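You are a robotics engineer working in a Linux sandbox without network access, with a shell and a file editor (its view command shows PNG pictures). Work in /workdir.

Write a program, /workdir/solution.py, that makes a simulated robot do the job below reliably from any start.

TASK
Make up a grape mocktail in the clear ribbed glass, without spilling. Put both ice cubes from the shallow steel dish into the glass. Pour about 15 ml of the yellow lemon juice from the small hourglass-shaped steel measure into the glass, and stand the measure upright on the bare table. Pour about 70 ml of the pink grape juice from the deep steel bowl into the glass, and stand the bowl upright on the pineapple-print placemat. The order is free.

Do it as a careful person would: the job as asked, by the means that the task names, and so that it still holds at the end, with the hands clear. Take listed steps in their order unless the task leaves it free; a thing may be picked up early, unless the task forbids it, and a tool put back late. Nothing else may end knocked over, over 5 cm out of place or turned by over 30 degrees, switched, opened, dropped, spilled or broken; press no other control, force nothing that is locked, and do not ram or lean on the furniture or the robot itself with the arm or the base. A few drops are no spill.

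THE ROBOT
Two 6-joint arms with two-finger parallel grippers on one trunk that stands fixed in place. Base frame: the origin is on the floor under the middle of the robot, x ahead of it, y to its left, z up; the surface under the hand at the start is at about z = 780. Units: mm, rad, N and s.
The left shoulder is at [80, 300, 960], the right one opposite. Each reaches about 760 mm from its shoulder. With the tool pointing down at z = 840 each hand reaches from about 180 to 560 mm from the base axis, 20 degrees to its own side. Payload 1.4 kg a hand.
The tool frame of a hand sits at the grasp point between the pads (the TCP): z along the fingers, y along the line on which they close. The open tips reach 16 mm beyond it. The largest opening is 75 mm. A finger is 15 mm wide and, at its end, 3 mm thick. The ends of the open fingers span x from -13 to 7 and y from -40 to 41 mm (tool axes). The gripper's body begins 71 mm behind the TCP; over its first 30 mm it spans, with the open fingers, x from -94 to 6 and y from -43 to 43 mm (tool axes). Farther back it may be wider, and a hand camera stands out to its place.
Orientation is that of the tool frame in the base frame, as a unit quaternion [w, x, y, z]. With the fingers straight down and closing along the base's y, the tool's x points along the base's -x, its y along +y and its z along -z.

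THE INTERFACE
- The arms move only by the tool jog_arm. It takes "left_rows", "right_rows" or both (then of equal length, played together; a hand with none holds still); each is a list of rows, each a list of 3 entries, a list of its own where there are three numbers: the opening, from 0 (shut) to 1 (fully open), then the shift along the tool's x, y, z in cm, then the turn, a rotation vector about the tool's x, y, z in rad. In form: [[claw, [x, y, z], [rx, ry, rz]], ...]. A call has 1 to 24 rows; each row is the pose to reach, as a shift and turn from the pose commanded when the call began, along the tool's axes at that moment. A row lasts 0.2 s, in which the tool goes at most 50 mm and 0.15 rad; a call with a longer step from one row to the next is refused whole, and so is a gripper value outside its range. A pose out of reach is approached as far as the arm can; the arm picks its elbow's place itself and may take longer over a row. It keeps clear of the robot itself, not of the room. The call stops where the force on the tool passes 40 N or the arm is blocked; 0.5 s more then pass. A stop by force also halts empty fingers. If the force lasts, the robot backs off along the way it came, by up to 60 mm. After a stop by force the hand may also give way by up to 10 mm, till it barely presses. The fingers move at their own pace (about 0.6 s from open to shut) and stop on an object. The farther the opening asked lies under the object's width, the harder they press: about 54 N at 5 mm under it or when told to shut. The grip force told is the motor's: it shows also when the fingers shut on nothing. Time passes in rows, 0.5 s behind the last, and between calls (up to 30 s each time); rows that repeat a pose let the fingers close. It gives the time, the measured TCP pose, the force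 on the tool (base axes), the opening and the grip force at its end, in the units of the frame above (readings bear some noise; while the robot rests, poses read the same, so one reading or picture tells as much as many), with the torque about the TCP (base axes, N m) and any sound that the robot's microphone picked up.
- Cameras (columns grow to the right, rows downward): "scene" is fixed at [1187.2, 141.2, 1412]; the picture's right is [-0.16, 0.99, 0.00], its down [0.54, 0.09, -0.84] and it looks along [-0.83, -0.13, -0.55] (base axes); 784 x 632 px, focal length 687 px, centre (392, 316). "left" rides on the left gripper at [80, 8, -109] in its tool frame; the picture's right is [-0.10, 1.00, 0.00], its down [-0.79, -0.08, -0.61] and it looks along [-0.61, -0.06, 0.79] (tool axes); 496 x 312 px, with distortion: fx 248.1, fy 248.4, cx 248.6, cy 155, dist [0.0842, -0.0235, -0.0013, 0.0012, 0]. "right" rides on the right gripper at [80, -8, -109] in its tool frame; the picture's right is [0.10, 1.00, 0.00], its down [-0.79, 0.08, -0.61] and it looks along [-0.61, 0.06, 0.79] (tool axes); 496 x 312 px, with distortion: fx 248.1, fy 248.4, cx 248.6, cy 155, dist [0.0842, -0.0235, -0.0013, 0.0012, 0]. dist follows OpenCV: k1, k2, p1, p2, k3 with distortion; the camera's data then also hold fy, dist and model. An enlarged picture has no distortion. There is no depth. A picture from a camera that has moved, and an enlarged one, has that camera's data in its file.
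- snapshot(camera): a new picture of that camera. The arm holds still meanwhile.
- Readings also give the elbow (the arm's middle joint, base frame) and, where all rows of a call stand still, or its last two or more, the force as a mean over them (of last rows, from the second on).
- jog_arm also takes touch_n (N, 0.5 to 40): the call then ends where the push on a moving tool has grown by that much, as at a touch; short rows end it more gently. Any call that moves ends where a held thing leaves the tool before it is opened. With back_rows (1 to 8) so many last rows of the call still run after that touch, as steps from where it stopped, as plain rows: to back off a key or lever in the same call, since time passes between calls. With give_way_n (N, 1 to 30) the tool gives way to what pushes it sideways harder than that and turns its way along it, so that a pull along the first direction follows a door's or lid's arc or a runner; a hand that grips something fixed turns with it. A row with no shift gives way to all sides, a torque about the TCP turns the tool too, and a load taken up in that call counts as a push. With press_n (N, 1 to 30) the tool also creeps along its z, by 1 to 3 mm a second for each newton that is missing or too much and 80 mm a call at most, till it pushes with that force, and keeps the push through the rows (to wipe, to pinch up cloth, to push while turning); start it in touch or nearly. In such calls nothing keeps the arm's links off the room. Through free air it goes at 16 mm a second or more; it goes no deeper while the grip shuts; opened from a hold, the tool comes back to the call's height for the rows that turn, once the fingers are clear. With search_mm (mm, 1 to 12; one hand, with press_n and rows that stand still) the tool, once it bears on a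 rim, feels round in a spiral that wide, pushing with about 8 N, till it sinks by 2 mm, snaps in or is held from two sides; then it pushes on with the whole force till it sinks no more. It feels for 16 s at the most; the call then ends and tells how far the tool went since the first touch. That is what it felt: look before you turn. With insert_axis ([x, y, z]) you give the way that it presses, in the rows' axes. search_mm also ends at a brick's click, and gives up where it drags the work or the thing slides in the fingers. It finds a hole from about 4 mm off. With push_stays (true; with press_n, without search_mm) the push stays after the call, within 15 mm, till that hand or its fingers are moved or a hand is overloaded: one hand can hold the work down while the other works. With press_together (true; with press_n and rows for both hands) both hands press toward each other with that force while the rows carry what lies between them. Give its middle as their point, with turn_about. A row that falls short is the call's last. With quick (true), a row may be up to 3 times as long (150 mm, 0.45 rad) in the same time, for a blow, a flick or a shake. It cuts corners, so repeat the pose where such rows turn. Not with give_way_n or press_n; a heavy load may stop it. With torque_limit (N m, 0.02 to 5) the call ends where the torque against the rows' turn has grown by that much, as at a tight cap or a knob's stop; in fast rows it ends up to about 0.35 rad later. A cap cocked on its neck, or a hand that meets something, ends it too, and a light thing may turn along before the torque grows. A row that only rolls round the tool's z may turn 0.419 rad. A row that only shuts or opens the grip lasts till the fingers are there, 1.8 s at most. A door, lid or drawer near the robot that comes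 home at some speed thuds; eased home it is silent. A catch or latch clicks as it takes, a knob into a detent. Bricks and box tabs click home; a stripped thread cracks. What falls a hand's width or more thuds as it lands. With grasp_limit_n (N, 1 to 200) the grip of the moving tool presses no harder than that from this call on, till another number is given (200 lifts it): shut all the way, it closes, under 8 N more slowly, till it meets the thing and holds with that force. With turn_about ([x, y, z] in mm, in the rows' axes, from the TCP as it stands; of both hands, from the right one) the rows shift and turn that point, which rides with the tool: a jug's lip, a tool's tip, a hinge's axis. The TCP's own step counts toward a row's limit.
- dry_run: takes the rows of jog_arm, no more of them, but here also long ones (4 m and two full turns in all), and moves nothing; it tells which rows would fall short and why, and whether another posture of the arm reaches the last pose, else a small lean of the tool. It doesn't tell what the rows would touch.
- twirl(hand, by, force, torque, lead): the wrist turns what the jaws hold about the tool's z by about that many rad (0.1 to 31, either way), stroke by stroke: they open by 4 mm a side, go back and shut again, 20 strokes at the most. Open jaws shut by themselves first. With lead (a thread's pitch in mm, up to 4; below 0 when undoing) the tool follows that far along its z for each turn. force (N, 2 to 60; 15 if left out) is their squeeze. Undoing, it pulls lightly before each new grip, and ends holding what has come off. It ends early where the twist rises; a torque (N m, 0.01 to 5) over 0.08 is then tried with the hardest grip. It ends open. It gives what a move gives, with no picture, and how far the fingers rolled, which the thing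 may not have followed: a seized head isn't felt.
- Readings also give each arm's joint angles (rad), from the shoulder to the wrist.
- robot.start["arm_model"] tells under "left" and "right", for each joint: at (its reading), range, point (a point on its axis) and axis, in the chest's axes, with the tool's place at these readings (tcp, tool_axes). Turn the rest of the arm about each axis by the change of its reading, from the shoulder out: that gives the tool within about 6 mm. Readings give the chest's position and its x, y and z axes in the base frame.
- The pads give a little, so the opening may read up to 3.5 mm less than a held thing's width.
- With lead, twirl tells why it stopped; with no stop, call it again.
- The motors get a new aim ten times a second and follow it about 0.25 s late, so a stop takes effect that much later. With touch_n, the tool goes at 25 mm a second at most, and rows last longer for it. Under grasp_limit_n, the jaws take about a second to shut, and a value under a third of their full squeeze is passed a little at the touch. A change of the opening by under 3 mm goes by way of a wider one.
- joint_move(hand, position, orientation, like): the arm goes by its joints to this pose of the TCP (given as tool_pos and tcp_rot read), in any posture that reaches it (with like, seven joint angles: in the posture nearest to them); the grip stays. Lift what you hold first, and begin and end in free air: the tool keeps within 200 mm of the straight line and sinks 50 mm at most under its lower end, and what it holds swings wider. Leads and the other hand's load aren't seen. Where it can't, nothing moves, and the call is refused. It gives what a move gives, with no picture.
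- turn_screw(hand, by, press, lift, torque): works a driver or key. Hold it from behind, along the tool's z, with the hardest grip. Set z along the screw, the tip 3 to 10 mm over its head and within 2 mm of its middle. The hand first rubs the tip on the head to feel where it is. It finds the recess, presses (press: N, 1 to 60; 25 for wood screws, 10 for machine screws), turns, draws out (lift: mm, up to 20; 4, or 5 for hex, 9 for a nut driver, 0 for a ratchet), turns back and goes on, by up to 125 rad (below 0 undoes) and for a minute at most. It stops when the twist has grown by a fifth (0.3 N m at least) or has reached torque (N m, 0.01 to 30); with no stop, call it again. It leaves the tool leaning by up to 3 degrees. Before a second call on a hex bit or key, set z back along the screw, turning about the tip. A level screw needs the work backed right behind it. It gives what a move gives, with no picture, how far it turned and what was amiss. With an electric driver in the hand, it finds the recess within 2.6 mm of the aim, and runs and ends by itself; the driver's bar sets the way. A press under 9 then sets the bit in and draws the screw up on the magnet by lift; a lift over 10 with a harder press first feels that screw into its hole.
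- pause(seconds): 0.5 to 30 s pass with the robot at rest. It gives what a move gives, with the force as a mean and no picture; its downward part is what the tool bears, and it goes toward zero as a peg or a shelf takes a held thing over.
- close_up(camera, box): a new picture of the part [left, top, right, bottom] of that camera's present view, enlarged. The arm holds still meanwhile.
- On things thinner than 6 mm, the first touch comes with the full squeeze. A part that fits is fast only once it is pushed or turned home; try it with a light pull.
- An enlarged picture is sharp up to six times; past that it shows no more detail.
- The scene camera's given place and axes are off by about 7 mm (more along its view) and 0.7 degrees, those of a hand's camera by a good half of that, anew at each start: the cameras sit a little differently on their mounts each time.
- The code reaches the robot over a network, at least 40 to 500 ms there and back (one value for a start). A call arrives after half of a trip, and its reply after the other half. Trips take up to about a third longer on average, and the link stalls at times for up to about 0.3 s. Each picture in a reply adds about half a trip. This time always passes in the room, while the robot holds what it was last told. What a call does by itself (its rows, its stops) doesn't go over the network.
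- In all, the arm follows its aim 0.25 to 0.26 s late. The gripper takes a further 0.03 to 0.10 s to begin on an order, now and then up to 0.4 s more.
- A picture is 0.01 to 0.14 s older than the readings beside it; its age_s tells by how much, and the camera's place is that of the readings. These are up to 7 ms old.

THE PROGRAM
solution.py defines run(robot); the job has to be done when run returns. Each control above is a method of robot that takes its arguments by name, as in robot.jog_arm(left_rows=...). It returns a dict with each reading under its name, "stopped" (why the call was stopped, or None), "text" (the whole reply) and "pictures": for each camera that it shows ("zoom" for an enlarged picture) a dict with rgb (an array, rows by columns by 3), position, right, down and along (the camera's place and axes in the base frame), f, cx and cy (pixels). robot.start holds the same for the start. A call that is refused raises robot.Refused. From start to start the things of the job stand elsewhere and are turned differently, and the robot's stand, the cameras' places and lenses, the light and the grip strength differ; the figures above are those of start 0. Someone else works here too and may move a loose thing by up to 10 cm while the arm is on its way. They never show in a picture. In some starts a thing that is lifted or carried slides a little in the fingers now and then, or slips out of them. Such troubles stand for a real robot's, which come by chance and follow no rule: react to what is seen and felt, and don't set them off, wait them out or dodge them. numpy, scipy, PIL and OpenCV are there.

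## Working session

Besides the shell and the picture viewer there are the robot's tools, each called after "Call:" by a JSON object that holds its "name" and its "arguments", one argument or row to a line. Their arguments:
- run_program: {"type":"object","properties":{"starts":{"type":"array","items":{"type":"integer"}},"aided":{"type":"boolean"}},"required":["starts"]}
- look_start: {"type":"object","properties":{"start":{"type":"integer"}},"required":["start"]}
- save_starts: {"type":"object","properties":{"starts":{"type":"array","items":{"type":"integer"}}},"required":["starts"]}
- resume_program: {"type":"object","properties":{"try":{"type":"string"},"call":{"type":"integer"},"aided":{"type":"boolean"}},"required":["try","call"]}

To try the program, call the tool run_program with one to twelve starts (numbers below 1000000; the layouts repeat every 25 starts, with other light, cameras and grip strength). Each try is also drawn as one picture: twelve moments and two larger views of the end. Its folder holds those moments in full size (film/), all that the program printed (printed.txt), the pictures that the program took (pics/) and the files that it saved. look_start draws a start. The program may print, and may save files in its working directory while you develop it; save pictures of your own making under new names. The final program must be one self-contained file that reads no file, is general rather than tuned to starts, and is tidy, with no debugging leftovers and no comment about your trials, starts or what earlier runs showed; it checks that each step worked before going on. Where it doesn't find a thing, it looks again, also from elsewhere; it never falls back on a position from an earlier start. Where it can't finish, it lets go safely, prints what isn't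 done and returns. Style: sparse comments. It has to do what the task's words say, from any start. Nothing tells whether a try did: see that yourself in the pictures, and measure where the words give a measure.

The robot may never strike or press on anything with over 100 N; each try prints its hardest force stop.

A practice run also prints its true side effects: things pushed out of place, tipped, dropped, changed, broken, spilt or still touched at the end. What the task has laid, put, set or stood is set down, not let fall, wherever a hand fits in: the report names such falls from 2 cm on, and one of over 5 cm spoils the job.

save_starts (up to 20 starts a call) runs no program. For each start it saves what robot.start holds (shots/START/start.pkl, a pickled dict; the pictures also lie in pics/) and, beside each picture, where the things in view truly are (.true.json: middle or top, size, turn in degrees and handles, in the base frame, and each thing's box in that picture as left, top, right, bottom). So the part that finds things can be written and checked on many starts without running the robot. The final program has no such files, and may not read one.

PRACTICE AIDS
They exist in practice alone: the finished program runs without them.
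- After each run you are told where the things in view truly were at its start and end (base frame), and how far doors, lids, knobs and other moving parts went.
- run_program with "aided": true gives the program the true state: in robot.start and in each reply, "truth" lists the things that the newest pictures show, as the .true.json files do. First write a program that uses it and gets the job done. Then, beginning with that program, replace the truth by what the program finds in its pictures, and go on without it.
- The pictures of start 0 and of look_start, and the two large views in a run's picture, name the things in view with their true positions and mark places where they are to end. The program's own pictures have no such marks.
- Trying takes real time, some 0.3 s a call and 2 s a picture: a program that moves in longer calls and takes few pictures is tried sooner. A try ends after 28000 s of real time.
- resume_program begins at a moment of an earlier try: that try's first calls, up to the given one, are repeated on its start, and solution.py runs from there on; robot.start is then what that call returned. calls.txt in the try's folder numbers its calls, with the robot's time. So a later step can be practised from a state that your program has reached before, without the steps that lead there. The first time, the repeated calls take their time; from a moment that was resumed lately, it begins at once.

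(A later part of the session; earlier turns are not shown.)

```bash
cd /workdir && cat src/40_plan.py src/50_arm.py
```

```text
# Clearance

FINGER_Z = np.array([13, 5, -5, -17, -29, -41, -50, -58])
FINGER_BACK = np.array([-3, -9, -18, -29, -41, -55, -72, -94])
FINGER_THICK = np.array([3, 4.5, 6.5, 10, 14.5, 19.5, 24, 28])
FINGER_FRONT = 7.0
HIGH_ENOUGH = TABLE + 120
PLATFORM = np.array([[-80, -447, 700], [162, 447, 853]])


def hand_parts(opening):
    """Points on the two fingers and on the gripper's body, in the tool's frame."""
    fingers = [[(x, side * (opening / 2 + y), z) for z, back, thick in zip(FINGER_Z, FINGER_BACK, FINGER_THICK)
                for x, y in ((FINGER_FRONT, 0), (FINGER_FRONT, thick), (back, 0), (back, thick), (back / 2, thick))]
               for side in (-1, 1)]
    body = [(x, y, z) for z, half in ((-71, max(43, opening / 2 + 28)), (-95, 43))
            for x in np.linspace(-94, 8, 5) for y in np.linspace(-half, half, 5) if z > -80 or abs(y) == half]
    return [np.array(part, float) for part in (*fingers, body)]


def arm_balls(rig, side, q):
    """Balls that cover an arm: the first 9 its inner part, the last 7 its hand (the last 2 the gripper)."""
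    T, P, axes = chain(side, q + rig.error(side, q))
    base, shoulder, elbow, wrist, knuckle = (P[..., i, :] for i in range(5))
    balls = [(base - 80 * UP, 45), (shoulder - 10 * UP, 52)]
    balls += [(shoulder + t * (elbow - shoulder), 40) for t in (.2, .4, .6, .8)] + [(elbow, 62)]
    balls += [(elbow + t * (wrist - elbow), 42) for t in (.25, .45, .65, .85)] + [(wrist, 46)]
    balls += [(knuckle - d * axes[..., 4, :], 39) for d in (0, 35, 65)]
    balls += [(place(T, p), r) for p, r in (([-44, 0, -122], 36), ([-82, 0, -102], 20), ([20, 0, -129], 12),
                                            ([50, 0, -129], 12), ([86, 0, -127], 21), ([-44, 0, -72], 62),
                                            ([-8, 0, -14], 32))]
    return place(rig.stand(side), np.stack([p for p, _ in balls], -2)), np.array([r for _, r in balls], float)


def ball_gap(a, ra, b, rb):
    return (norm(a[..., :, None, :] - b[..., None, :, :]) - ra[:, None] - rb).min((-1, -2))


class Room:
    """What an arm has to stay clear of: its opening and load are given, and balls that cover the other arm."""

    def __init__(self, rig, side, vessels, other, opening, load, floor=TABLE):
        self.rig, self.side, self.other, self.floor = rig, side, other, floor
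        self.vessels = [v for v in vessels if v.at is not None]
        self.points = np.vstack([*hand_parts(opening), np.reshape(load, (-1, 3))])
        self.load = np.reshape(load, (-1, 3))[::3]

    def distance(self, p):
        beyond = np.maximum(PLATFORM[0] - p, p - PLATFORM[1])
        on_mat = place(inverse(self.rig.mat()), p)
        gaps = [p[..., 2] - self.floor, norm(beyond.clip(0)), norm(p[..., :2] - [-55, 0]) - 45,
                # Beside and behind the placemat stand other people's things.
                np.maximum(MAT_HALF[0] + 45 - on_mat[..., 0], on_mat[..., 2] - 480),
                np.maximum(np.maximum(MAT_HALF[1] + 110 - abs(on_mat[..., 1]), -MAT_HALF[0] - on_mat[..., 0]),
                           on_mat[..., 2] - 60)]
        return np.min(gaps + [v.distance(p) for v in self.vessels], 0)

    def gap(self, q):
        flat = np.reshape(q, (-1, 6))
        gaps = np.full(len(flat), -999.0)
        valid = np.flatnonzero(leeway(flat) > 0)
        for part in np.array_split(valid, len(valid) // 1000 + 1) if len(valid) else ():
            T = self.rig.tool(self.side, flat[part])
            balls, radii = arm_balls(self.rig, self.side, flat[part])
            found = [self.distance(place(T, self.points)).min(-1),
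                     (self.distance(balls[:, 6:-2]) - radii[6:-2]).min(-1),
                     ball_gap(balls[:, :9], radii[:9], balls[:, -7:], radii[-7:])]
            if len(self.load):
                load = place(T, self.load), np.full(len(self.load), 8.0)
                found.append(ball_gap(balls[:, :12], radii[:12], *load))
                balls, radii = np.concatenate([balls, load[0]], 1), np.r_[radii, load[1]]
            gaps[part] = np.min(found + [ball_gap(balls[:, 6:], radii[6:], *self.other) - 15], 0)
        return gaps.reshape(np.shape(q)[:-1])


# Planning

def densify(knots, step):
    parts = [between(a, b, int(np.max(abs(b - a) / step)) + 2)[1:] for a, b in zip(knots, knots[1:])]
    return np.vstack([knots[0]] + parts)


def route(room, a, b, joints=lambda s: s, step=.03, scatter=.45, wanted=30.0):
    """Joints along a clear way from state a to b; it may be as tight as its ends only near them."""
    rng = np.random.default_rng(0)
    ends = room.gap(joints(np.array([a, b])))
    spare = min(.05, leeway(joints(np.array([a, b]))).min() - .01)
    ways = [[a, b]]
    for size in np.linspace(.15, 1.6, 240):
        along = np.sort(rng.uniform(0, 1, rng.integers(1, 3)))
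        aside = rng.normal(size=len(a)) + .5 * rng.normal(size=(len(along), len(a)))
        ways.append([a, *(a + along[:, None] * (b - a) + aside * scatter * size), b])
    best = (-np.inf, None)
    for knots in ways:
        q = joints(densify(knots, step))
        if leeway(q).min() < spare or abs(np.diff(q, axis=0)).max() > .3:
            continue
        gone = np.r_[0, np.cumsum(abs(np.diff(q, axis=0)).max(1))] * 60
        need = np.minimum(np.minimum(ends[0] + gone, ends[1] + gone[-1] - gone) - 3, wanted)
        gap = room.gap(q)
        if (gap >= need).all():
            return q
        if (gap >= np.minimum(need, 10)).all() and (gap - need).min() > best[0]:
            best = (gap - need).min(), q
    return best[1]


def upright_route(room, start, end, grip):
    """Like route, for a hand whose vessel has to stay upright."""
    knuckle, base = place(grip, [-CRANK, 0, -HAND]), root(room.side)

    def state(q):
        V = room.rig.tool(room.side, q) @ inverse(grip)
        k = place(V, knuckle) - base
        spin = level_turn(V)
        return np.r_[bearing(k), norm(k[:2]), k[2], spin - bearing(k), turn_of(turn(UP, -spin) @ V)]

    def joints(s):
        V = (shift(base + heading(s[:, 0]) * s[:, 1:2] + s[:, 2:3] * UP) @ turn(UP, s[:, 0] + s[:, 3])
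             @ turn(s[:, 4:]) @ shift(-knuckle))
        return room.rig.joints(room.side, V @ grip)

    a, b = state(start), state(end)
    short = wrap(b[3] - a[3])
    for spin in (short, short - np.copysign(2 * np.pi, short)):
        b[3] = a[3] + spin
        q = route(room, a, b, joints, np.array([.025, 10, 10, .04, .03, .03, .03]),
                  np.array([.2, 60, 70, .3, 0, 0, 0]), 22.0)
        if q is not None:
            return q
    return None


def way_up(room, q):
    """Joints along a lift that takes the hand and its load above the vessels, as far as the arm can do that."""
    T = room.rig.tool(room.side, q)
    height = HIGH_ENOUGH + 20 - place(T, room.points)[:, 2].min()
    best = q[None]
    for pull in (0, .3, -.3, .8) * int(height > 5):
        path = room.rig.joints(room.side, shift(between(0 * UP, height * (UP - pull * heading(q[0])), 16)) @ T)
        good = (leeway(path) > min(.06, leeway(q) - .01)) & (room.gap(path) > min(room.gap(q) - 3, 8))
        best = max(best, path[np.cumprod(good) > 0], key=len)
    return best


def merit(room, q, enough=15.0, least=4.0):
    """How comfortable each row of postures is, from 0 to about 1; negative where it won't do."""
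    spare = leeway(q).min(-1)
    score = np.full(spare.shape, -1.0)
    valid = spare > .06
    if valid.any():
        gap = room.gap(q[valid]).min(-1)
        score[valid] = np.where(gap > least, np.minimum(np.minimum(gap / enough, np.sqrt(spare[valid] / .4)), 1)
                                + .1 * np.minimum(spare[valid], .8) + np.minimum(gap, 40) / 400, -1)
    return score


def viewpoints(room, lens, targets, lowest=38 * DEG, count=4000):
    """Clear postures whose camera has a target in the free part of its picture, and the camera's poses."""
    rng = np.random.default_rng(0)

    def some(low, high):
        return rng.uniform(low, high, count)

    target = targets[rng.integers(0, len(targets), count)]
    cameras = (shift(target) @ turn(UP, some(0, 2 * np.pi)) @ turn(Y, np.pi / 2 + some(lowest, 87 * DEG))
               @ shift(np.outer(some(240, 440), -UP)) @ turn(UP, some(0, 2 * np.pi))
               @ turn(X, some(-23 * DEG, -17 * DEG)) @ turn(Y, some(-25 * DEG, 25 * DEG)))
    q = room.rig.joints(room.side, cameras @ inverse(lens.read))
    good = leeway(q) > .12
    good[good] = room.gap(q[good]) > 35
    q, cameras, target = q[good], cameras[good], target[good]
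    sight = np.swapaxes(between(target, origin(cameras), 12), 0, 1), np.linspace(45, 0, 12)
    balls, radii = arm_balls(room.rig, room.side, q)
    good = np.minimum(ball_gap(*sight, balls[:, :12], radii[:12]), ball_gap(*sight, *room.other) + 45) > 0
    return q[good], cameras[good]


def pour_poses(vessel, glass, direction, spin, tilt, clear=8.0):
    """The vessel tilted toward a direction, its lip over the glass and its wall just clear of the rim."""
    inset = np.interp(tilt, *vessel.insets)
    depth = np.linspace(0, vessel.height, 180)
    wall = place(turn(Y, tilt), np.outer(vessel.girth(depth) - vessel.radius, X) - np.outer(depth, UP))
    outside = np.maximum(-wall[..., 0] - inset[..., None], 0)
    height = (np.sqrt(np.maximum(clear ** 2 - outside ** 2, 0)) - wall[..., 2] - 30 * (outside - clear).clip(0)).max(-1)
    lip = (inset - glass.radius)[..., None] * X + height[..., None] * UP
    return (shift(glass.at) @ turn(UP, direction) @ shift(lip) @ turn(Y, tilt) @ shift(-vessel.radius * X)
            @ turn(UP, spin))


def cube_grips(count=3000):
    """Tool poses in the frame of a cube (in the middle of its top), and how awkward each one is."""
    rng = np.random.default_rng(0)
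    x = rng.uniform(-1, 1, (count, 4)) * rng.uniform(0, 1, (count, 1)) ** .5
    slant = rng.uniform(0, 60 * DEG, count)
    grips = (turn(UP, rng.integers(0, 4, count) * np.pi / 2 + x[:, 0] * 18 * DEG) @ shift(-8 * UP)
             @ turn(X, x[:, 1] * 15 * DEG) @ shift(np.outer(x[:, 2], 5 * X) + np.outer(x[:, 3], 2 * Y))
             @ slanted(slant) @ shift([-2, 0, -8]))
    return grips, .12 * (x * x).sum(1) + .3 * (slant - 15 * DEG) ** 2


# Moving

FRICTION = np.array([.0045, .012, .008, .007, .007, .0055])
FREE, CARRY, CREEP = (190, .6, 1), (110, .4, 3), (55, .25, 2)


class Arm:
    """Plays joint paths as rows, leading each joint by its friction and by its droop under a load."""

    def __init__(self, robot, rig, side):
        self.robot, self.rig, self.side = robot, rig, side
        self.take(robot.start)
        self.aim, self.goal, self.claw = self.q, self.q, self.opening
        self.drift, self.trim = np.zeros((2, 6))
        self.carry()

    def carry(self, cargo=(), mass=0.0):
        self.cargo, self.mass = np.reshape(cargo, (-1, 3)), mass

    def take(self, reply):
        j, s = reply[self.side + '_joint angles'], SIDES[self.side]
        self.q = np.array([-s * j[0], j[1], j[3], j[4], -s * (j[5] - np.pi / 2), -s * j[6]])
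        self.opening = reply[self.side + '_opening']

    def actual(self):
        """The joints' readings, with what the load and friction add to their flex."""
        own, droop = own_torque(self.side, self.q), self.droop(self.q)
        return self.q + flex(own + STIFFNESS * droop, STIFFNESS * (self.q - self.aim - droop)) - flex(own)

    def tool(self):
        return self.rig.tool(self.side, self.actual())

    def droop(self, q):
        T, points, axes = chain(self.side, q)
        middle = self.cargo.sum(0) / max(len(self.cargo), 1)
        return weight_torque(points, axes, place(T, middle), self.mass) / STIFFNESS

    def send(self, aims, **options):
        aims = np.vstack([self.aim, np.clip(aims, LOW - [0, 0, .1, 0, .02, 0], HIGH)])
        T = chain(self.side, aims)[0]
        steps = inverse(T[:-1]) @ T[1:]
        longest = 3 if options.get('quick') else 1
        splits = (np.maximum(norm(origin(steps)) / 47, norm(turn_of(steps)) / .14) / longest).astype(int) + 2
        aims = np.vstack([between(a, b, n)[1:] for a, b, n in zip(aims, aims[1:], splits)])
        for first in range(0, len(aims), 24):
            part = aims[first:first + 24]
            moves = inverse(chain(self.side, self.aim)[0]) @ chain(self.side, part)[0]
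            rows = [[float(np.clip(self.claw / 75, 0, 1)), (origin(m) / 10).tolist(), turn_of(m).tolist()]
                    for m in moves]
            reply = self.robot.jog_arm(**{self.side + '_rows': rows}, **options)
            self.take(reply)
            self.aim = part[-1]
            if reply['stopped']:
                self.regain(reply[self.side + '_joint angles'])
                raise Trouble(f'the {self.side} arm was {reply["stopped"]}')

    def regain(self, like):
        """A stop leaves the commanded pose unknown; this commands the pose that the arm is in."""
        self.aim, self.goal, self.trim = self.q - self.droop(self.q), self.q, np.zeros(6)
        T = chain(self.side, self.aim)[0]
        with suppress(self.robot.Refused):
            self.take(self.robot.joint_move(hand=self.side, position=origin(T).tolist(), like=list(like),
                                            orientation=np.roll(Rotation.from_matrix(T[:3, :3]).as_quat(), 1).tolist()))

    def lead(self, goals):
        aims = []
        for goal, droop in zip(goals, self.droop(goals)):
            self.drift = np.clip(self.drift + (goal - self.goal) / .002, -1, 1)
            self.trim = self.trim * np.exp(-abs(goal - self.goal).max() / .5)
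            self.goal = goal
            aims.append(goal + FRICTION * self.drift - droop + self.trim)
        return np.array(aims)

    def follow(self, path, pace=FREE):
        path = np.vstack([self.goal, path])
        if leeway(path[1:]).min() < -.02:
            raise Trouble(f'a pose is out of reach of the {self.side} arm')
        T = chain(self.side, path)[0]
        steps = inverse(T[:-1]) @ T[1:]
        spans = np.max([norm(origin(steps)) / pace[0], norm(turn_of(steps)) / pace[1],
                        abs(np.diff(path, axis=0)).max(1) / max(1.5 * pace[1], .3)], 0)
        clock = np.r_[0, np.cumsum(spans + 1e-6)] / .2
        ramp = pace[2]
        calls = int(clock[-1] / (23 - ramp)) + 1
        count = max(int(clock[-1] / calls) + 1 + ramp, 2)
        rate = np.minimum(np.minimum(np.arange(count), np.arange(count)[::-1]), ramp) + 1.0
        for call in range(calls):
            times = (call + np.cumsum(rate) / rate.sum()) * clock[-1] / calls
            goals = np.column_stack([np.interp(times, clock, joint) for joint in path.T])
            self.send(self.lead(goals), **({'quick': True} if pace[1] > .7 else {}))

    def line(self, T, pace=CREEP):
        start = self.rig.tool(self.side, self.goal)
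        moves = between(np.zeros(6), np.r_[origin(inverse(start) @ T), turn_of(inverse(start) @ T)], 16)
        self.follow(self.rig.joints(self.side, start @ small_move(moves[1:])), pace)

    def settle(self, within=1.5):
        for _ in range(4):
            miss = inverse(self.tool()) @ self.rig.tool(self.side, self.goal)
            if norm(origin(miss)) < within and norm(turn_of(miss)) < within / 120:
                break
            error = self.goal - self.actual()
            wrong = abs(error) > [.001, .0015, .0015, .003, .003, .003]
            onward = wrong & (error * self.drift > .7 * abs(error))
            self.trim = np.clip(self.trim + np.where(onward, .9, .4) * error * wrong, -.06, .06)
            self.drift = np.where(wrong, np.sign(error), self.drift)
            self.send(self.lead(np.array([self.goal])))

    def grip(self, opening, **options):
        self.claw = opening
        self.send([self.aim] * 2, **options)
```

```bash
cd /workdir && cat src/60_body.py src/70_scout.py
```

```text
# The robot as a whole

BALL = unit(np.array([p for p in zip(*combinations(*[[-1.0, 0.0, 1.0]] * 3)) if any(p)]))
FOLDED = np.array([[-.5, 1.9, 1.2, 0, 0], [-.6, 2.3, .9, 0, 0], [0, 1.7, 1, 0, 0]])


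class Body:
    """Both arms and the three cameras. The arm that is at work stays where it is while the other one looks."""

    def __init__(self, robot, vessels):
        self.robot, self.vessels, self.rig = robot, vessels, Rig()
        self.arms = {side: Arm(robot, self.rig, side) for side in SIDES}
        self.lenses = {camera: View(robot.start['pictures'][camera], self.rig, camera, *self.posture(camera))
                       for camera in ('scene', *SIDES)}
        self.at_work, self.overview = None, []

    def posture(self, camera):
        return (self.arms[camera].q, self.arms[camera].actual()) if camera in SIDES else ()

    def other(self, arm):
        return next(a for a in self.arms.values() if a is not arm)

    def room(self, arm, without=None, **details):
        other = self.other(arm)
        balls, radii = arm_balls(self.rig, other.side, other.q)
        cargo = place(other.tool(), other.cargo[::3])
        return Room(self.rig, arm.side, [v for v in self.vessels if v is not without],
                    (np.vstack([balls, cargo]), np.r_[radii, np.full(len(cargo), 20.0)]),
                    **dict({'opening': max(arm.claw, arm.opening), 'load': arm.cargo}, **details))

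    def way(self, arm, q, grip=None):
        """A route to a posture, over the top of everything on the table if that can be done."""
        for floor in (HIGH_ENOUGH - 15, TABLE):
            room = self.room(arm, floor=floor)
            path = route(room, arm.goal, q) if grip is None else upright_route(room, arm.goal, q, grip)
            if path is not None:
                return path
        return None

    def go(self, arm, q):
        self.rise(arm)
        path = self.way(arm, q)
        if path is not None:
            arm.follow(path)
        return path is not None

    def rise(self, arm):
        path = way_up(self.room(arm), arm.goal)
        if len(path) > 1:
            arm.follow(path, CARRY)

    def park(self, arm):
        """Folds an arm up where it hides the least from the scene camera."""
        yaw, shape = combinations(np.linspace(-.2, 1.2, 8), np.arange(len(FOLDED)))
        q = np.c_[yaw * SIDES[arm.side], FOLDED[shape]]
        if abs(q - arm.goal).max(1).min() < .01:
            return
        spots = [v.at for v in self.vessels if v.at is not None] + [origin(self.rig.mat())]
        sight = between(np.array(spots), origin(self.lenses['scene'].pose()), 40).swapaxes(0, 1)
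        balls, radii = arm_balls(self.rig, arm.side, q)
        hiding = (70 - ball_gap(sight[:, None], np.zeros(40), balls, radii)).clip(0, 100).sum(0)
        cost = hiding + 20 * abs(yaw - .6) + 5 * (120 - self.room(arm, floor=0).gap(q)).clip(0)
        if not any(self.go(arm, choice) for choice in q[np.argsort(cost)[:4]]):
            raise Trouble(f'the {arm.side} arm finds no clear way')

    def screens(self, camera, with_cargo):
        """The parts of the robot, as far as they can be in a camera's way."""
        for arm in self.arms.values():
            balls, radii = arm_balls(self.rig, arm.side, arm.q)
            yield from (balls[:, None] + radii[:, None, None] * BALL)[:12 if arm.side == camera else -2]
            yield from (place(arm.tool(), part) for part in hand_parts(arm.opening) + [arm.cargo] * with_cargo)

    def lens(self, camera, with_cargo=True):
        """What a camera would see now, without a new picture."""
        if camera in SIDES:
            self.lenses[camera].q = self.arms[camera].actual()
        return self.lenses[camera].cover(self.screens(camera, with_cargo))

    def shoot(self, camera, points=None, with_cargo=True):
        if points is None:
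            picture = self.robot.snapshot(camera=camera)['pictures'][camera]
        else:
            picture = self.robot.close_up(camera=camera, box=self.lens(camera).frame(points))['pictures']['zoom']
        return View(picture, self.rig, camera, *self.posture(camera)).cover(self.screens(camera, with_cargo))

    def looks(self, points, margin, moves=2, lowest=20 * DEG, with_cargo=True):
        """Batches of close-ups of the points: by the cameras as they stand, then by a free hand from elsewhere."""
        def take(cameras):
            views = []
            for camera in cameras:
                lens = self.lens(camera, with_cargo)
                ray = origin(lens.pose()) - points.mean(0)
                if (lens.share_shown(points) > .4 and unit(ray)[2] > np.sin(lowest)
                        and (camera == 'scene' or norm(ray) < 600)):
                    views.append(self.shoot(camera, (points[:, None] + margin * BALL).reshape(-1, 3), with_cargo))
            earlier.extend(views)
            return views

        earlier = []
        free = sorted((a for a in self.arms.values() if a is not self.at_work),
                      key=lambda a: norm(root(a.side) - points.mean(0)))
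        yield take(['scene'] + [a.side for a in self.arms.values() if a not in free])
        yield take([a.side for a in free])
        for _ in range(moves):
            arm = next((a for a in free if self.look_from_elsewhere(a, points, earlier, lowest)), None)
            if arm is None:
                return
            yield take([arm.side])

    def look_from_elsewhere(self, arm, points, earlier, lowest):
        """Moves a free hand to where its camera sees the points, from another side than the earlier views."""
        if self.at_work is None:
            self.park(self.other(arm))
        arm.claw = 75
        middle, lens, room = points.mean(0), self.lens(arm.side), self.room(arm, floor=HIGH_ENOUGH)
        q, cameras = viewpoints(room, lens, middle[None], max(lowest + 3 * DEG, 32 * DEG))
        lens.cover(place(arm.tool(), part) for part in hand_parts(75))
        some = points[::len(points) // 12 + 1]
        sight = some[:, None] + np.linspace(.15, 1, 10)[:, None] * (origin(cameras)[:, None] - some)[:, :, None]
        seen = lens.shows(lens.project(some, cameras), 8) & (ball_gap(sight, np.zeros(10), *room.other) > 0)
        ways = unit(origin(cameras) - middle)
        worth = 4 * seen.mean(1) - .4 * abs(q - arm.goal).max(1)
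        for view in earlier:
            worth += 3 * np.minimum(norm(ways - unit(origin(view.pose()) - middle)), .5)
        return any(self.go(arm, q[i]) for i in np.argsort(-worth)[:3] if seen[i].mean() > .4)

    def calibrate(self):
        """Ties both arms to the scene camera through the placemat's print."""
        rig = self.rig
        for arm in self.arms.values():
            arm.line(shift(90 * UP) @ arm.tool(), FREE)
        for _ in range(2):
            mat = find_mat(self.shoot('scene'))
            rig.mat_guess = shift([650, 0, MAT_TOP]) if mat is None else mat
            for arm in self.arms.values():
                self.park(arm)
        if mat is None:
            raise Trouble('the placemat is not to be seen')
        corners = np.c_[np.array([[1, 1], [1, -1], [-1, 1], [-1, -1]]) * (MAT_HALF + 25), np.zeros(4)]
        scene = self.shoot('scene', place(rig.mat(), corners))
        for reach in (20, 8, 5):
            sights = [sight_mat_edges(scene, reach)]
            rig.adjust(sights[0])
        for arm in self.arms.values():
            self.calibrate_arm(arm, scene, sights)
            self.park(arm)

    def calibrate_arm(self, arm, scene, sights, wanted=7):
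        rig, lens = self.rig, self.lens(arm.side)
        spots = place(rig.mat(), level_grid(0, MAT_HALF - 15, 32).reshape(-1, 3))
        spots = spots[scene.shows(scene.project(spots))]
        q, cameras = viewpoints(self.room(arm, floor=HIGH_ENOUGH), lens, spots, 32 * DEG, 10000)
        offsets = spots - origin(cameras)[:, None]
        filled = (lens.shows(lens.project(spots, cameras), 12) * -offsets[..., 2] / norm(offsets) ** 3).sum(1)
        tried, found = [], 0
        while len(q) and found < wanted and len(tried) < wanted + 5:
            rich = filled >= min(np.percentile(filled, 35 if found else 70), 2e-4 if found else 3e-4)
            novelty = np.min([norm((q - earlier) * [1, 1, .7, 1.3, 1.6, .7]) for earlier in tried or [q.mean(0)]], 0)
            tried.append(q[np.argmax(9 * rich + novelty - .3 * abs(q - arm.goal).max(1))])
            if not self.go(arm, tried[-1]):
                continue
            self.overview.append(self.shoot(arm.side))
            sight = sight_print(self.overview[-1], scene)
            if sight is not None:
                sights.append(sight)
                rig.adjust(lambda: np.concatenate([misses() for misses in sights]))
                found += 1
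        if found < 3:
            raise Trouble(f'the {arm.side} camera does not recognise the placemat')


# Keeping track of things

class Scout:
    """Finds the vessels and the ice, and notices when they have been moved."""

    def __init__(self, body):
        self.body, self.rig = body, body.rig

    def on_worktop(self, points):
        on_mat = place(inverse(self.rig.mat()), points)
        return (abs(on_mat[..., 0] + 110) < 350) & (abs(on_mat[..., 1]) < 480)

    def sightings(self, vessel, spot, wanted, moves=2):
        """Views that show the vessel standing at a spot, each with the place it gives; none if too few do."""
        found, denied = [], 0
        for views in self.body.looks(spot + vessel.ring(), 16, moves):
            for view in views:
                at, (certainty,) = fit_standing([view], vessel, spot)
                if certainty > .47 and norm(at - spot) < 7:
                    found.append((view, at))
                else:
                    denied += 1
            if len(found) >= wanted:
                return found
            if denied > 1 + len(found):
                break
        return []

    def search(self, vessel):
        """Sightings of a vessel from two sides, near its last place if it had one."""
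        everywhere = place(self.rig.mat(), [-110, 0, 0]), 560, self.body.overview
        for middle, half, known in [everywhere] if vessel.at is None else [(vessel.at, 180, []), everywhere[:2] + ([],)]:
            area = level_grid(np.r_[middle[:2], vessel.top], half - 60, half / 8).reshape(-1, 3)
            views, tried = list(known), []
            for more in self.body.looks(area[self.on_worktop(area)], vessel.radius + 10, 3):
                views += more
                for spot in rim_spots(views, vessel, middle, half + 20, self.on_worktop, len(tried) + 2) if more else ():
                    if all(norm(spot - earlier) > 5 for earlier in tried):
                        tried.append(spot)
                        found = self.sightings(vessel, spot, 2)
                        if found and not (isinstance(vessel, Dish) and holds_grapes(*found[-1])):
                            return found
        raise Trouble(f'the {vessel.name} is not to be seen standing anywhere')

    def locate(self, vessel):
        found = vessel.at is not None and self.sightings(vessel, vessel.at, 1) or self.search(vessel)
        # The working hand's own camera shares its errors, and a steep view doesn't depend on heights.
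        weights = [unit(origin(view.pose()) - at)[2] ** 4 * (4 if self.body.arms.get(view.camera) is self.body.at_work else 1)
                   for view, at in found]
        vessel.at = np.average([at for _, at in found], 0, weights)
        return found

    def check(self, vessel):
        before = vessel.at
        self.locate(vessel)
        if norm(vessel.at - before) >= 7:
            raise Moved(f'the {vessel.name} has been moved')

    def grip_on(self, vessel, arm, grip):
        """How a vessel really sits in the fingers."""
        views, count = [], 0
        for more in self.body.looks(place(arm.tool() @ inverse(grip), vessel.ring()), 25, 2, -1.0, False):
            views += more
            if more and len(views) > 1:
                found, count = fit_held(views, vessel, arm.tool(), grip)
            if count > 1:
                return found
        raise Trouble(f'the {vessel.name} is not to be seen in the hand')

    def cube_at(self, spot, lowest=25 * DEG, least=.45):
        for views in self.body.looks(spot + 15 * BALL, 22, 1, lowest):
            cubes = [cube for view in views
                     for cube in find_cubes([view], spot, 30, lambda grid: norm(grid - spot) < 9, 2)]
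            certainty, pose = max(cubes, key=lambda cube: cube[0], default=(0, None))
            if certainty > least:
                return pose
        return None

    def cubes_in_dish(self, dish, moves):
        middle = np.r_[dish.at[:2], DISH_FLOOR + CUBE_HEIGHT]
        for views in self.body.looks(dish.at + dish.ring(), 5, moves, 65 * DEG):
            cubes = [pose for view in views if view.share_shown(dish.at + dish.ring()) > .8
                     for certainty, pose in find_cubes([view], middle, 85, lambda grid: norm(grid - middle) < 64)
                     if certainty > .52]
            if cubes:
                return cubes
        return []

    def stray_cubes(self, places):
        """Cubes that lie on the table around any of the places."""
        def open_ground(grid):
            return self.on_worktop(grid) & np.all([norm((grid - v.at)[..., :2]) > v.radii[-1] + 8
                                                   for v in self.body.vessels if v.at is not None], 0)

        tried = []
        for middle in (np.r_[p[:2], TABLE + CUBE_HEIGHT + 1] for p in places):
            for views in self.body.looks(level_grid(middle, 130, 26).reshape(-1, 3), 30, 2):
                cubes = [cube for view in views for cube in find_cubes([view], middle, 200, open_ground, 10)[:2]]
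                for certainty, pose in sorted(cubes, key=lambda cube: -cube[0]):
                    if certainty > .45 and all(norm(origin(pose) - earlier) > 8 for earlier in tried):
                        tried.append(origin(pose))
                        cube = self.cube_at(origin(pose), 62 * DEG, .62)
                        if cube is not None:
                            return [cube]
        return []
```

```bash
cd /workdir && cat src/80_job.py build.sh exp/log.py exp/tape.py
```

```text
# The job

class Job:
    """Each step can be taken up again from wherever a trouble left it."""

    def __init__(self, robot):
        self.vessels = self.glass, self.dish, self.measure, self.bowl = Glass(), Dish(), Measure(), Bowl()
        self.body = Body(robot, self.vessels)
        self.rig, self.scout = self.body.rig, Scout(self.body)
        self.arm = self.held = self.grip = None
        self.cubes_in, self.lost_at, self.poured, self.stood = 0, [], set(), set()

    def joints(self, T):
        return self.rig.joints(self.arm.side, T)

    def employ(self, arm):
        self.arm = self.body.at_work = arm
        self.make_way()

    def make_way(self):
        self.body.park(self.body.other(self.arm))

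    def check(self, *vessels):
        for vessel in vessels:
            if vessel.at is not None:
                self.scout.check(vessel)
        self.make_way()

    def come_above(self, poses):
        """Travels to above the first pose that it finds a way to, and looks whether the way down is still clear."""
        arm, body = self.arm, self.body
        body.rise(arm)
        for choice, pose in enumerate(poses):
            down = way_up(body.room(arm), self.joints(pose))[::-1]
            path = body.way(arm, down[0], self.grip)
            if path is not None:
                arm.follow(path, CARRY if len(arm.cargo) else FREE)
                self.check(*(v for v in self.vessels if v.at is not None and v.distance(origin(pose)) < 260))
                return choice, down
        raise Trouble(f'the {arm.side} arm finds no clear way')

    def hold(self, vessel, grip):
        self.held, self.grip, vessel.at = vessel, grip, None
        self.arm.carry(place(inverse(grip), vessel.skin()), vessel.mass * (.75 if vessel in self.poured else 1))

    def regard(self):
        """Looks how the vessel sits in the fingers, and gives its pose."""
        self.hold(self.held, self.scout.grip_on(self.held, self.arm, self.grip))
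        return self.arm.tool() @ inverse(self.grip)

    def release(self, opening):
        self.held = self.grip = None
        self.arm.carry()
        self.arm.grip(opening)

    # Ice

    def add_ice(self):
        while True:
            if self.arm is None or not len(self.arm.cargo):
                self.body.at_work = None
                self.scout.locate(self.dish)
                cubes = self.scout.cubes_in_dish(self.dish, 1 if self.cubes_in + len(self.lost_at) >= 2 else 3)
                if not cubes and self.cubes_in >= 2:
                    return
                cubes = cubes or self.scout.stray_cubes(self.lost_at[::-1] + [self.dish.at, self.glass.at])
                if not cubes:
                    raise Trouble('an ice cube is not to be seen')
                self.take_cube(cubes)
            self.drop_cube()

    def take_cube(self, cubes, opening=38):
        grips, awkward = cube_grips()
        lifts, plans = shift(np.outer([0, 20, 60], UP)), []
        for arm in self.body.arms.values():
            room = self.body.room(arm, opening=opening, floor=TABLE - 10)
            room.other = np.zeros((1, 3)), np.zeros(1)
            for cube in cubes if len(self.drop_poses(arm)) else ():
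                worth = merit(room, self.rig.joints(arm.side, lifts @ (cube @ grips)[:, None]), 6, 0) - awkward
                plans.append((worth.max(), arm, cube, grips[worth.argmax()]))
        worth, arm, cube, grip = max(plans, key=lambda plan: plan[0], default=[-1] * 4)
        if worth < -.9:
            raise Trouble('an ice cube is out of reach')
        self.employ(arm)
        arm.claw = opening
        arm.follow(self.come_above([lifts[2] @ cube @ grip])[1], CARRY)
        seen = self.scout.cube_at(origin(cube))
        if seen is None:
            raise Moved('an ice cube has been moved')
        self.make_way()
        pose = shift(origin(seen) - origin(cube)) @ cube @ turn(UP, wrap(level_turn(seen) - level_turn(cube), np.pi / 2)) @ grip
        try:
            arm.line(shift(38 * UP) @ pose)
            arm.settle(2.5)
            arm.line(pose)
            arm.settle()
            arm.grip(0, grasp_limit_n=20)
            if not 16 < arm.opening < 31:
                self.release(opening)
                raise Trouble('the fingers did not get hold of the ice cube')
            arm.carry(place(inverse(grip), CUBE * .7 * BALL - CUBE_HEIGHT / 2 * UP))
        finally:
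            arm.line(lifts[2] @ pose)

    def drop_poses(self, arm):
        poses = shift(self.glass.at - 4 * UP) @ turn(UP, around(36)) @ slanted(20 * DEG) @ shift(2 * X)
        q = self.rig.joints(arm.side, shift(np.outer([0, 55], UP)) @ poses[:, None])
        room = self.body.room(arm, opening=32, load=())
        room.other = np.zeros((1, 3)), np.zeros(1)
        worth = merit(room, q, 6, 2)
        order = np.argsort(.1 * np.nan_to_num(abs(q[:, 1] - arm.goal).max(1)) - worth)
        return poses[order[worth[order] > 0]]

    def drop_cube(self):
        arm, glass = self.arm, self.glass
        poses, planned_at = self.drop_poses(arm)[:4], glass.at
        choice, _ = self.come_above(shift(55 * UP) @ poses)
        pose = shift(glass.at - planned_at) @ poses[choice]
        try:
            arm.line(shift(36 * UP) @ pose)
            arm.settle(2.5)
            arm.line(pose)
            arm.settle(2)
            self.check(glass)
            arm.grip(0)
            if arm.opening < 14:
                raise Trouble('the ice cube has slipped out')
            self.release(arm.opening + 9)
            self.cubes_in += 1
        finally:
            arm.line(shift(55 * UP) @ pose)

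    # Juices

    def add_juice(self, vessel):
        if self.held is None and vessel not in self.stood:
            self.body.at_work = None
            self.scout.locate(vessel)
            self.take(vessel)
        if vessel not in self.poured:
            self.pour(vessel)
        if self.held is vessel:
            self.stand(vessel)
        self.body.at_work = None
        self.scout.locate(vessel)

    def pour_plans(self, arm, vessel, grip, room, start):
        """Directions and spins to pour with, the best first, and the merit of that one."""
        direction, spin = combinations(around(24), vessel.spins)
        tilts = np.array([0, .25, .6, 1, 1.06]) * vessel.last
        q = self.rig.joints(arm.side, pour_poses(vessel, self.glass, direction[:, None], spin[:, None], tilts[None]) @ grip)
        worth = merit(room, q, 7)
        order = np.argsort(.15 * np.nan_to_num(abs(q[:, 0] - start).max(1)) - worth)
        order = order[worth[order] > 0]
        return direction[order], spin[order], worth.max()

    def plan_take(self, vessel):
        plans = []
        for arm in self.body.arms.values():
            for grip, way, awkward in vessel.grips():
                lifts = shift(np.outer([0, .5, 1], vessel.hover * way))
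                q = self.rig.joints(arm.side, shift(vessel.at) @ turn(UP, around(72)[:, None]) @ lifts @ grip)
                worth = merit(self.body.room(arm, vessel, opening=vessel.opening), q)
                if worth.max() < 0:
                    continue
                room = self.body.room(arm, vessel, opening=np.mean(vessel.widths), load=place(inverse(grip), vessel.skin()))
                pouring = self.pour_plans(arm, vessel, grip, room, q[worth.argmax(), 0])[2]
                if pouring > 0:
                    plans.append((worth.max() + pouring - awkward, arm, grip, way, turn(UP, around(72)[worth.argmax()])))
        if not plans:
            raise Trouble(f'neither arm can take the {vessel.name} and pour it')
        return max(plans, key=lambda plan: plan[0])[1:]

    def take(self, vessel):
        for arm in self.body.arms.values():
            self.body.park(arm)
        arm, grip, way, facing = self.plan_take(vessel)
        self.employ(arm)
        arm.claw = vessel.opening
        arm.follow(self.come_above([shift(vessel.at) @ facing @ shift(vessel.hover * way) @ grip])[1], CARRY)
        self.check(vessel)
        pose = shift(vessel.at) @ facing
        try:
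            arm.line(pose @ shift(.8 * vessel.hover * way) @ grip)
            arm.settle(3)
            arm.line(pose @ grip)
            arm.settle()
            self.check(vessel)
            arm.grip(0, grasp_limit_n=200)
            if not vessel.widths[0] < arm.opening < vessel.widths[1]:
                raise Trouble(f'the fingers did not get hold of the {vessel.name}')
        except Trouble:
            self.release(vessel.opening)
            arm.line(pose @ shift(vessel.hover * way) @ grip)
            raise
        self.home, self.way_out = origin(pose), inverse(grip) @ shift(vessel.hover * way) @ grip
        self.hold(vessel, grip)
        arm.line(shift(25 * UP) @ pose @ grip)

    def pour(self, vessel):
        arm, glass = self.arm, self.glass
        directions, spins, _ = self.pour_plans(arm, vessel, self.grip, self.body.room(arm), arm.goal)
        choice, _ = self.come_above(pour_poses(vessel, glass, directions[:12], spins[:12], np.zeros(1)) @ self.grip)

        def poses(*tilts):
            return pour_poses(vessel, glass, directions[choice], spins[choice], np.linspace(*tilts, 30)) @ self.grip

        def tip(first, last, pace):
            arm.follow(self.joints(poses(first, last)), pace)

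        self.regard()
        self.make_way()
        arm.follow(way_up(self.body.room(arm), self.joints(poses(0, 0)[0]))[::-1], CARRY)
        try:
            tip(0, vessel.ready, (80, .25, 2))
            tilt = lean(self.regard())
            for _ in range(3):
                self.check(glass)
                first = min(tilt, vessel.last - vessel.pace[1] / 4)
                tip(tilt, first, CREEP)
                arm.settle()
                tip(first, vessel.last, vessel.pace)
                arm.send([arm.aim] * 10)
                self.poured.add(vessel)
                tilt = lean(self.regard())
                if tilt > vessel.last - vessel.slack:
                    break
        finally:
            self.make_way()
            tilt = lean(arm.tool() @ inverse(self.grip))
            tip(tilt, min(tilt, vessel.ready), (150, .5, 1))
            tip(min(tilt, vessel.ready), 0, CARRY)

    def stand(self, vessel):
        arm = self.arm
        spots = level_grid(self.home, 180, 15).reshape(-1, 3)
        spots = spots[vessel.may_stand(place(inverse(self.rig.mat()), spots))]
        poses = (shift(spots)[:, None] @ turn(UP, around(36))).reshape(-1, 4, 4)
        tools = poses @ self.grip
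        q = self.joints(np.stack([tools, shift(25 * UP) @ tools, tools @ self.way_out], 1))
        worth = merit(self.body.room(arm, opening=vessel.opening, floor=TABLE - 40), q, 30)
        order = np.argsort(norm(origin(poses) - self.home) / 500 + .1 * np.nan_to_num(abs(q[:, 0] - arm.goal).max(1)) - worth)
        poses = poses[order[worth[order] > 0][:12]]
        choice, down = self.come_above(shift(25 * UP) @ poses @ self.grip)
        pose = poses[choice]
        arm.follow(down, CARRY)
        self.regard()
        self.make_way()
        arm.line(shift(7 * UP) @ pose @ self.grip)
        arm.settle(2)
        arm.line(shift(-UP) @ pose @ self.grip, (20, .1, 1))
        arm.carry(arm.cargo)
        arm.follow([arm.goal])
        out = pose @ self.grip @ self.way_out
        vessel.at = origin(pose)
        self.stood.add(vessel)
        self.release(vessel.opening)
        arm.line(out)
        self.body.rise(arm)

    # All together

    def recover(self):
        arm = self.arm
        if arm is None:
            return
        if len(arm.cargo):
            arm.grip(0)
            if arm.opening < (self.held.widths[0] if self.held else 14):
                if self.held:
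                    self.held.at = np.r_[origin(arm.tool() @ inverse(self.grip))[:2], self.held.top]
                else:
                    self.lost_at.append(origin(arm.tool()))
                self.release(10)
        self.body.rise(arm)

    def attempt(self, step, *arguments):
        """Takes a step until it works, and gives what stood in its way otherwise."""
        patience = 4
        while True:
            try:
                self.recover()
                return step(*arguments)
            except (Trouble, self.body.robot.Refused) as trouble:
                patience -= .4 if isinstance(trouble, Moved) else 1
                if patience <= 0:
                    return trouble

    def let_go(self):
        if self.held:
            self.stand(self.held)

    def survey(self):
        for vessel in self.vessels:
            self.scout.locate(vessel)

    def clear_hands(self):
        for arm in self.body.arms.values():
            self.body.park(arm)


def run(robot):
    job = Job(robot)
    try:
        job.body.calibrate()
        job.survey()
    except (Trouble, robot.Refused) as trouble:
        print(f'Nothing is done: {trouble}.')
        return
    for task, *step in (('putting both ice cubes into the glass', job.add_ice),
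                        ('pouring the lemon juice and standing the measure on the table', job.add_juice, job.measure),
                        ('pouring the grape juice and standing the bowl on the placemat', job.add_juice, job.bowl)):
        trouble = job.attempt(*step)
        if trouble:
            print(f'Not done: {task} ({trouble}).')
            job.attempt(job.let_go)
    job.attempt(job.clear_hands)
#!/bin/bash
# usage: build.sh exp/eN.py [try call]
cd /workdir; cat src/*.py $1 exp/tape.py > solution.py
if [ -n "$2" ]; then echo "RESUME=('$2',$3)" >> solution.py; else echo "RESUME=()" >> solution.py; fi

# ---- development only: log ----
import time as _time, traceback as _tb, pickle
np.set_printoptions(precision=1,suppress=True,linewidth=200)
_J=[]; _LOG=[]; _SHOTS=[]
def _log(*a):
    r=_J[0].body.robot
    if not _LOG: _LOG.append(open('log.txt','w'))
    print(f'{r.n:4} {r.clock:5.0f}',*a,file=_LOG[0],flush=True)
def _true(name):
    return [(t['centre'],t['tilt']) for t in _J[0].body.robot.truth or [] if name.split()[-1] in t['name'] and 'grape' not in t['name']]
def _spy(cls,name,after=None,before=None):
    f=getattr(cls,name) if cls else globals()[name]
    def g(*a,**k):
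        if before: before(*a,**k)
        try: out=f(*a,**k)
        except Exception as e:
            if not hasattr(e,'logged'):
                e.logged=1; _log('!!',name,type(e).__name__,e,[f.name for f in _tb.extract_tb(e.__traceback__) if f.name!='g'])
                if isinstance(e,Trouble): print(_J[0].body.robot.n,'!!',name,str(e)[:110])
            raise
        if after: after(out,*a,**k)
        return out
    setattr(cls,name,g) if cls else globals().__setitem__(name,g)
_spy(Job,'__init__',lambda o,s,r:(_J.clear(),_J.append(s),_LOG.clear(),_SHOTS.clear()))
for _n in ('take_cube','drop_cube','take','pour','stand','clear_hands','survey','add_ice','add_juice','recover'):
    _spy(Job,_n,None,lambda s,*a,_n=_n:_log('==',_n,getattr(a[0],'name','') if a else ''))
_spy(Job,'plan_take',lambda o,s,v:_log('plan',o[0].side,'grip',origin(o[1]),'axis',o[1][:3,2]*10))
_spy(Job,'come_above',lambda o,s,p:_log('above',o[0],len(o[1]),s.arm.side,s.arm.q))
def _held(o,s): _log('HELD',place(o,[0,0,-s.held.height/2]),'tilt',round(lean(o)/DEG,1),'true',_true(s.held.name),'change',origin(s._g@inverse(s.grip)),turn_of(s._g@inverse(s.grip))/DEG,'opening',s.arm.opening)
_spy(Job,'regard',_held,lambda s:setattr(s,'_g',s.grip))
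_spy(Arm,'grip',lambda o,s,op,**k:_log('grip',round(op),'->',s.opening,'miss',origin(s.tool())-origin(s.rig.tool(s.side,s.goal))))
_spy(Body,'calibrate',lambda o,s:_log('calibrated chi',round((s.rig.x**2).sum()),len(s.overview)))
_spy(Body,'look_from_elsewhere',lambda o,s,arm,*a:_log('  elsewhere',arm.side,o))
_spy(Scout,'locate',lambda o,s,v:_log('locate',v.name,v.at,_true(v.name)))
_spy(Scout,'search',None,lambda s,v:_log('search',v.name))
_spy(Scout,'stray_cubes',None,lambda s,v:_log('stray',v))
_spy(None,'fit_standing',lambda o,views,v,spot:_log('  fit',v.name,views[0].camera,views[0].n,o[0]-spot,'%.2f'%o[1][0],'shown %.1f'%views[0].share_shown(spot+v.ring())))
_spy(None,'fit_held',lambda o,views,v,tool,grip:(_log('  fit_held',[(w.camera,w.n) for w in views],o[1]),_SHOTS.append(('held',[w.n for w in views],v.name,tool,grip))))
_spy(None,'find_cubes',lambda o,views,*a:_log('  cubes',views[0].camera,views[0].n,[('%.2f'%c,origin(p)[:2].round().tolist()) for c,p in o[:3]],_true('cube')))
def _shot(o,s,*a,**k): o.n=s.robot.n; _SHOTS.append(('view',o.n,o.q,np.packbits(o.hidden)))
_spy(Body,'shoot',_shot)
_run0=run
def run(robot):
    t=_time.time()
    try: _run0(robot)
    finally:
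        _log('end',round(_time.time()-t)); pickle.dump((_J[0].rig.x,_J[0].rig.mat_guess,_SHOTS),open('shots.pkl','wb'))


# ---- development only: record and replay ----
import pickle as _pk, os as _os
def _pack(r):
    r=dict(r); r['pictures']={k:dict(p,rgb=cv2.imencode('.png',np.asarray(p['rgb'],np.uint8))[1]) for k,p in (r.get('pictures') or {}).items()}; return r
def _unpack(r):
    r=dict(r); r['pictures']={k:dict(p,rgb=cv2.imdecode(p['rgb'],1)) for k,p in r['pictures'].items()}; return r
def read_tape(path):
    out=[]
    with open(path,'rb') as f:
        while True:
            try: out.append(_pk.load(f))
            except EOFError: return out
class Tape:
    def __init__(s,robot,replay=None,upto=0,record=True):
        s._r=robot; s.Refused=robot.Refused; s._old=read_tape(f'/workdir/runs/{replay}/tape.pkl')[:upto+1] if replay else []
        s._f=open('tape.pkl','wb') if record else None; s.n=0
        s.start=_unpack(s._old[0][2]) if replay else robot.start; s._put('start',{},s.start); s.truth=s.start.get('truth'); s.clock=0
    def _put(s,name,kw,r):
        if s._f: _pk.dump((name,kw,_pack(r) if isinstance(r,dict) else r),s._f); s._f.flush()
    def __getattr__(s,name):
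        def call(**kw):
            s.n+=1
            if s.n<len(s._old):
                n0,k0,r=s._old[s.n]
                flat=lambda k:np.array([x for key in sorted(k) if key.endswith('_rows') for row in k[key] for x in (row[0],*row[1],*row[2])])
                if n0!=name or flat(k0).shape!=flat(kw).shape or not np.allclose(flat(k0),flat(kw),atol=2e-3): raise RuntimeError(f'replay differs at call {s.n}: {n0} vs {name}')
                r=_unpack(r) if isinstance(r,dict) else r
            else:
                try: r=getattr(s._r,name)(**kw)
                except s._r.Refused as e: r=str(e)
            s._put(name,kw,r)
            if isinstance(r,str): raise s.Refused(r)
            s.truth=r.get('truth') or s.truth; s.clock=r.get('clock',s.clock)
            return r
        return call
_run=run
def run(robot):
    _run(Tape(robot,*RESUME))
```

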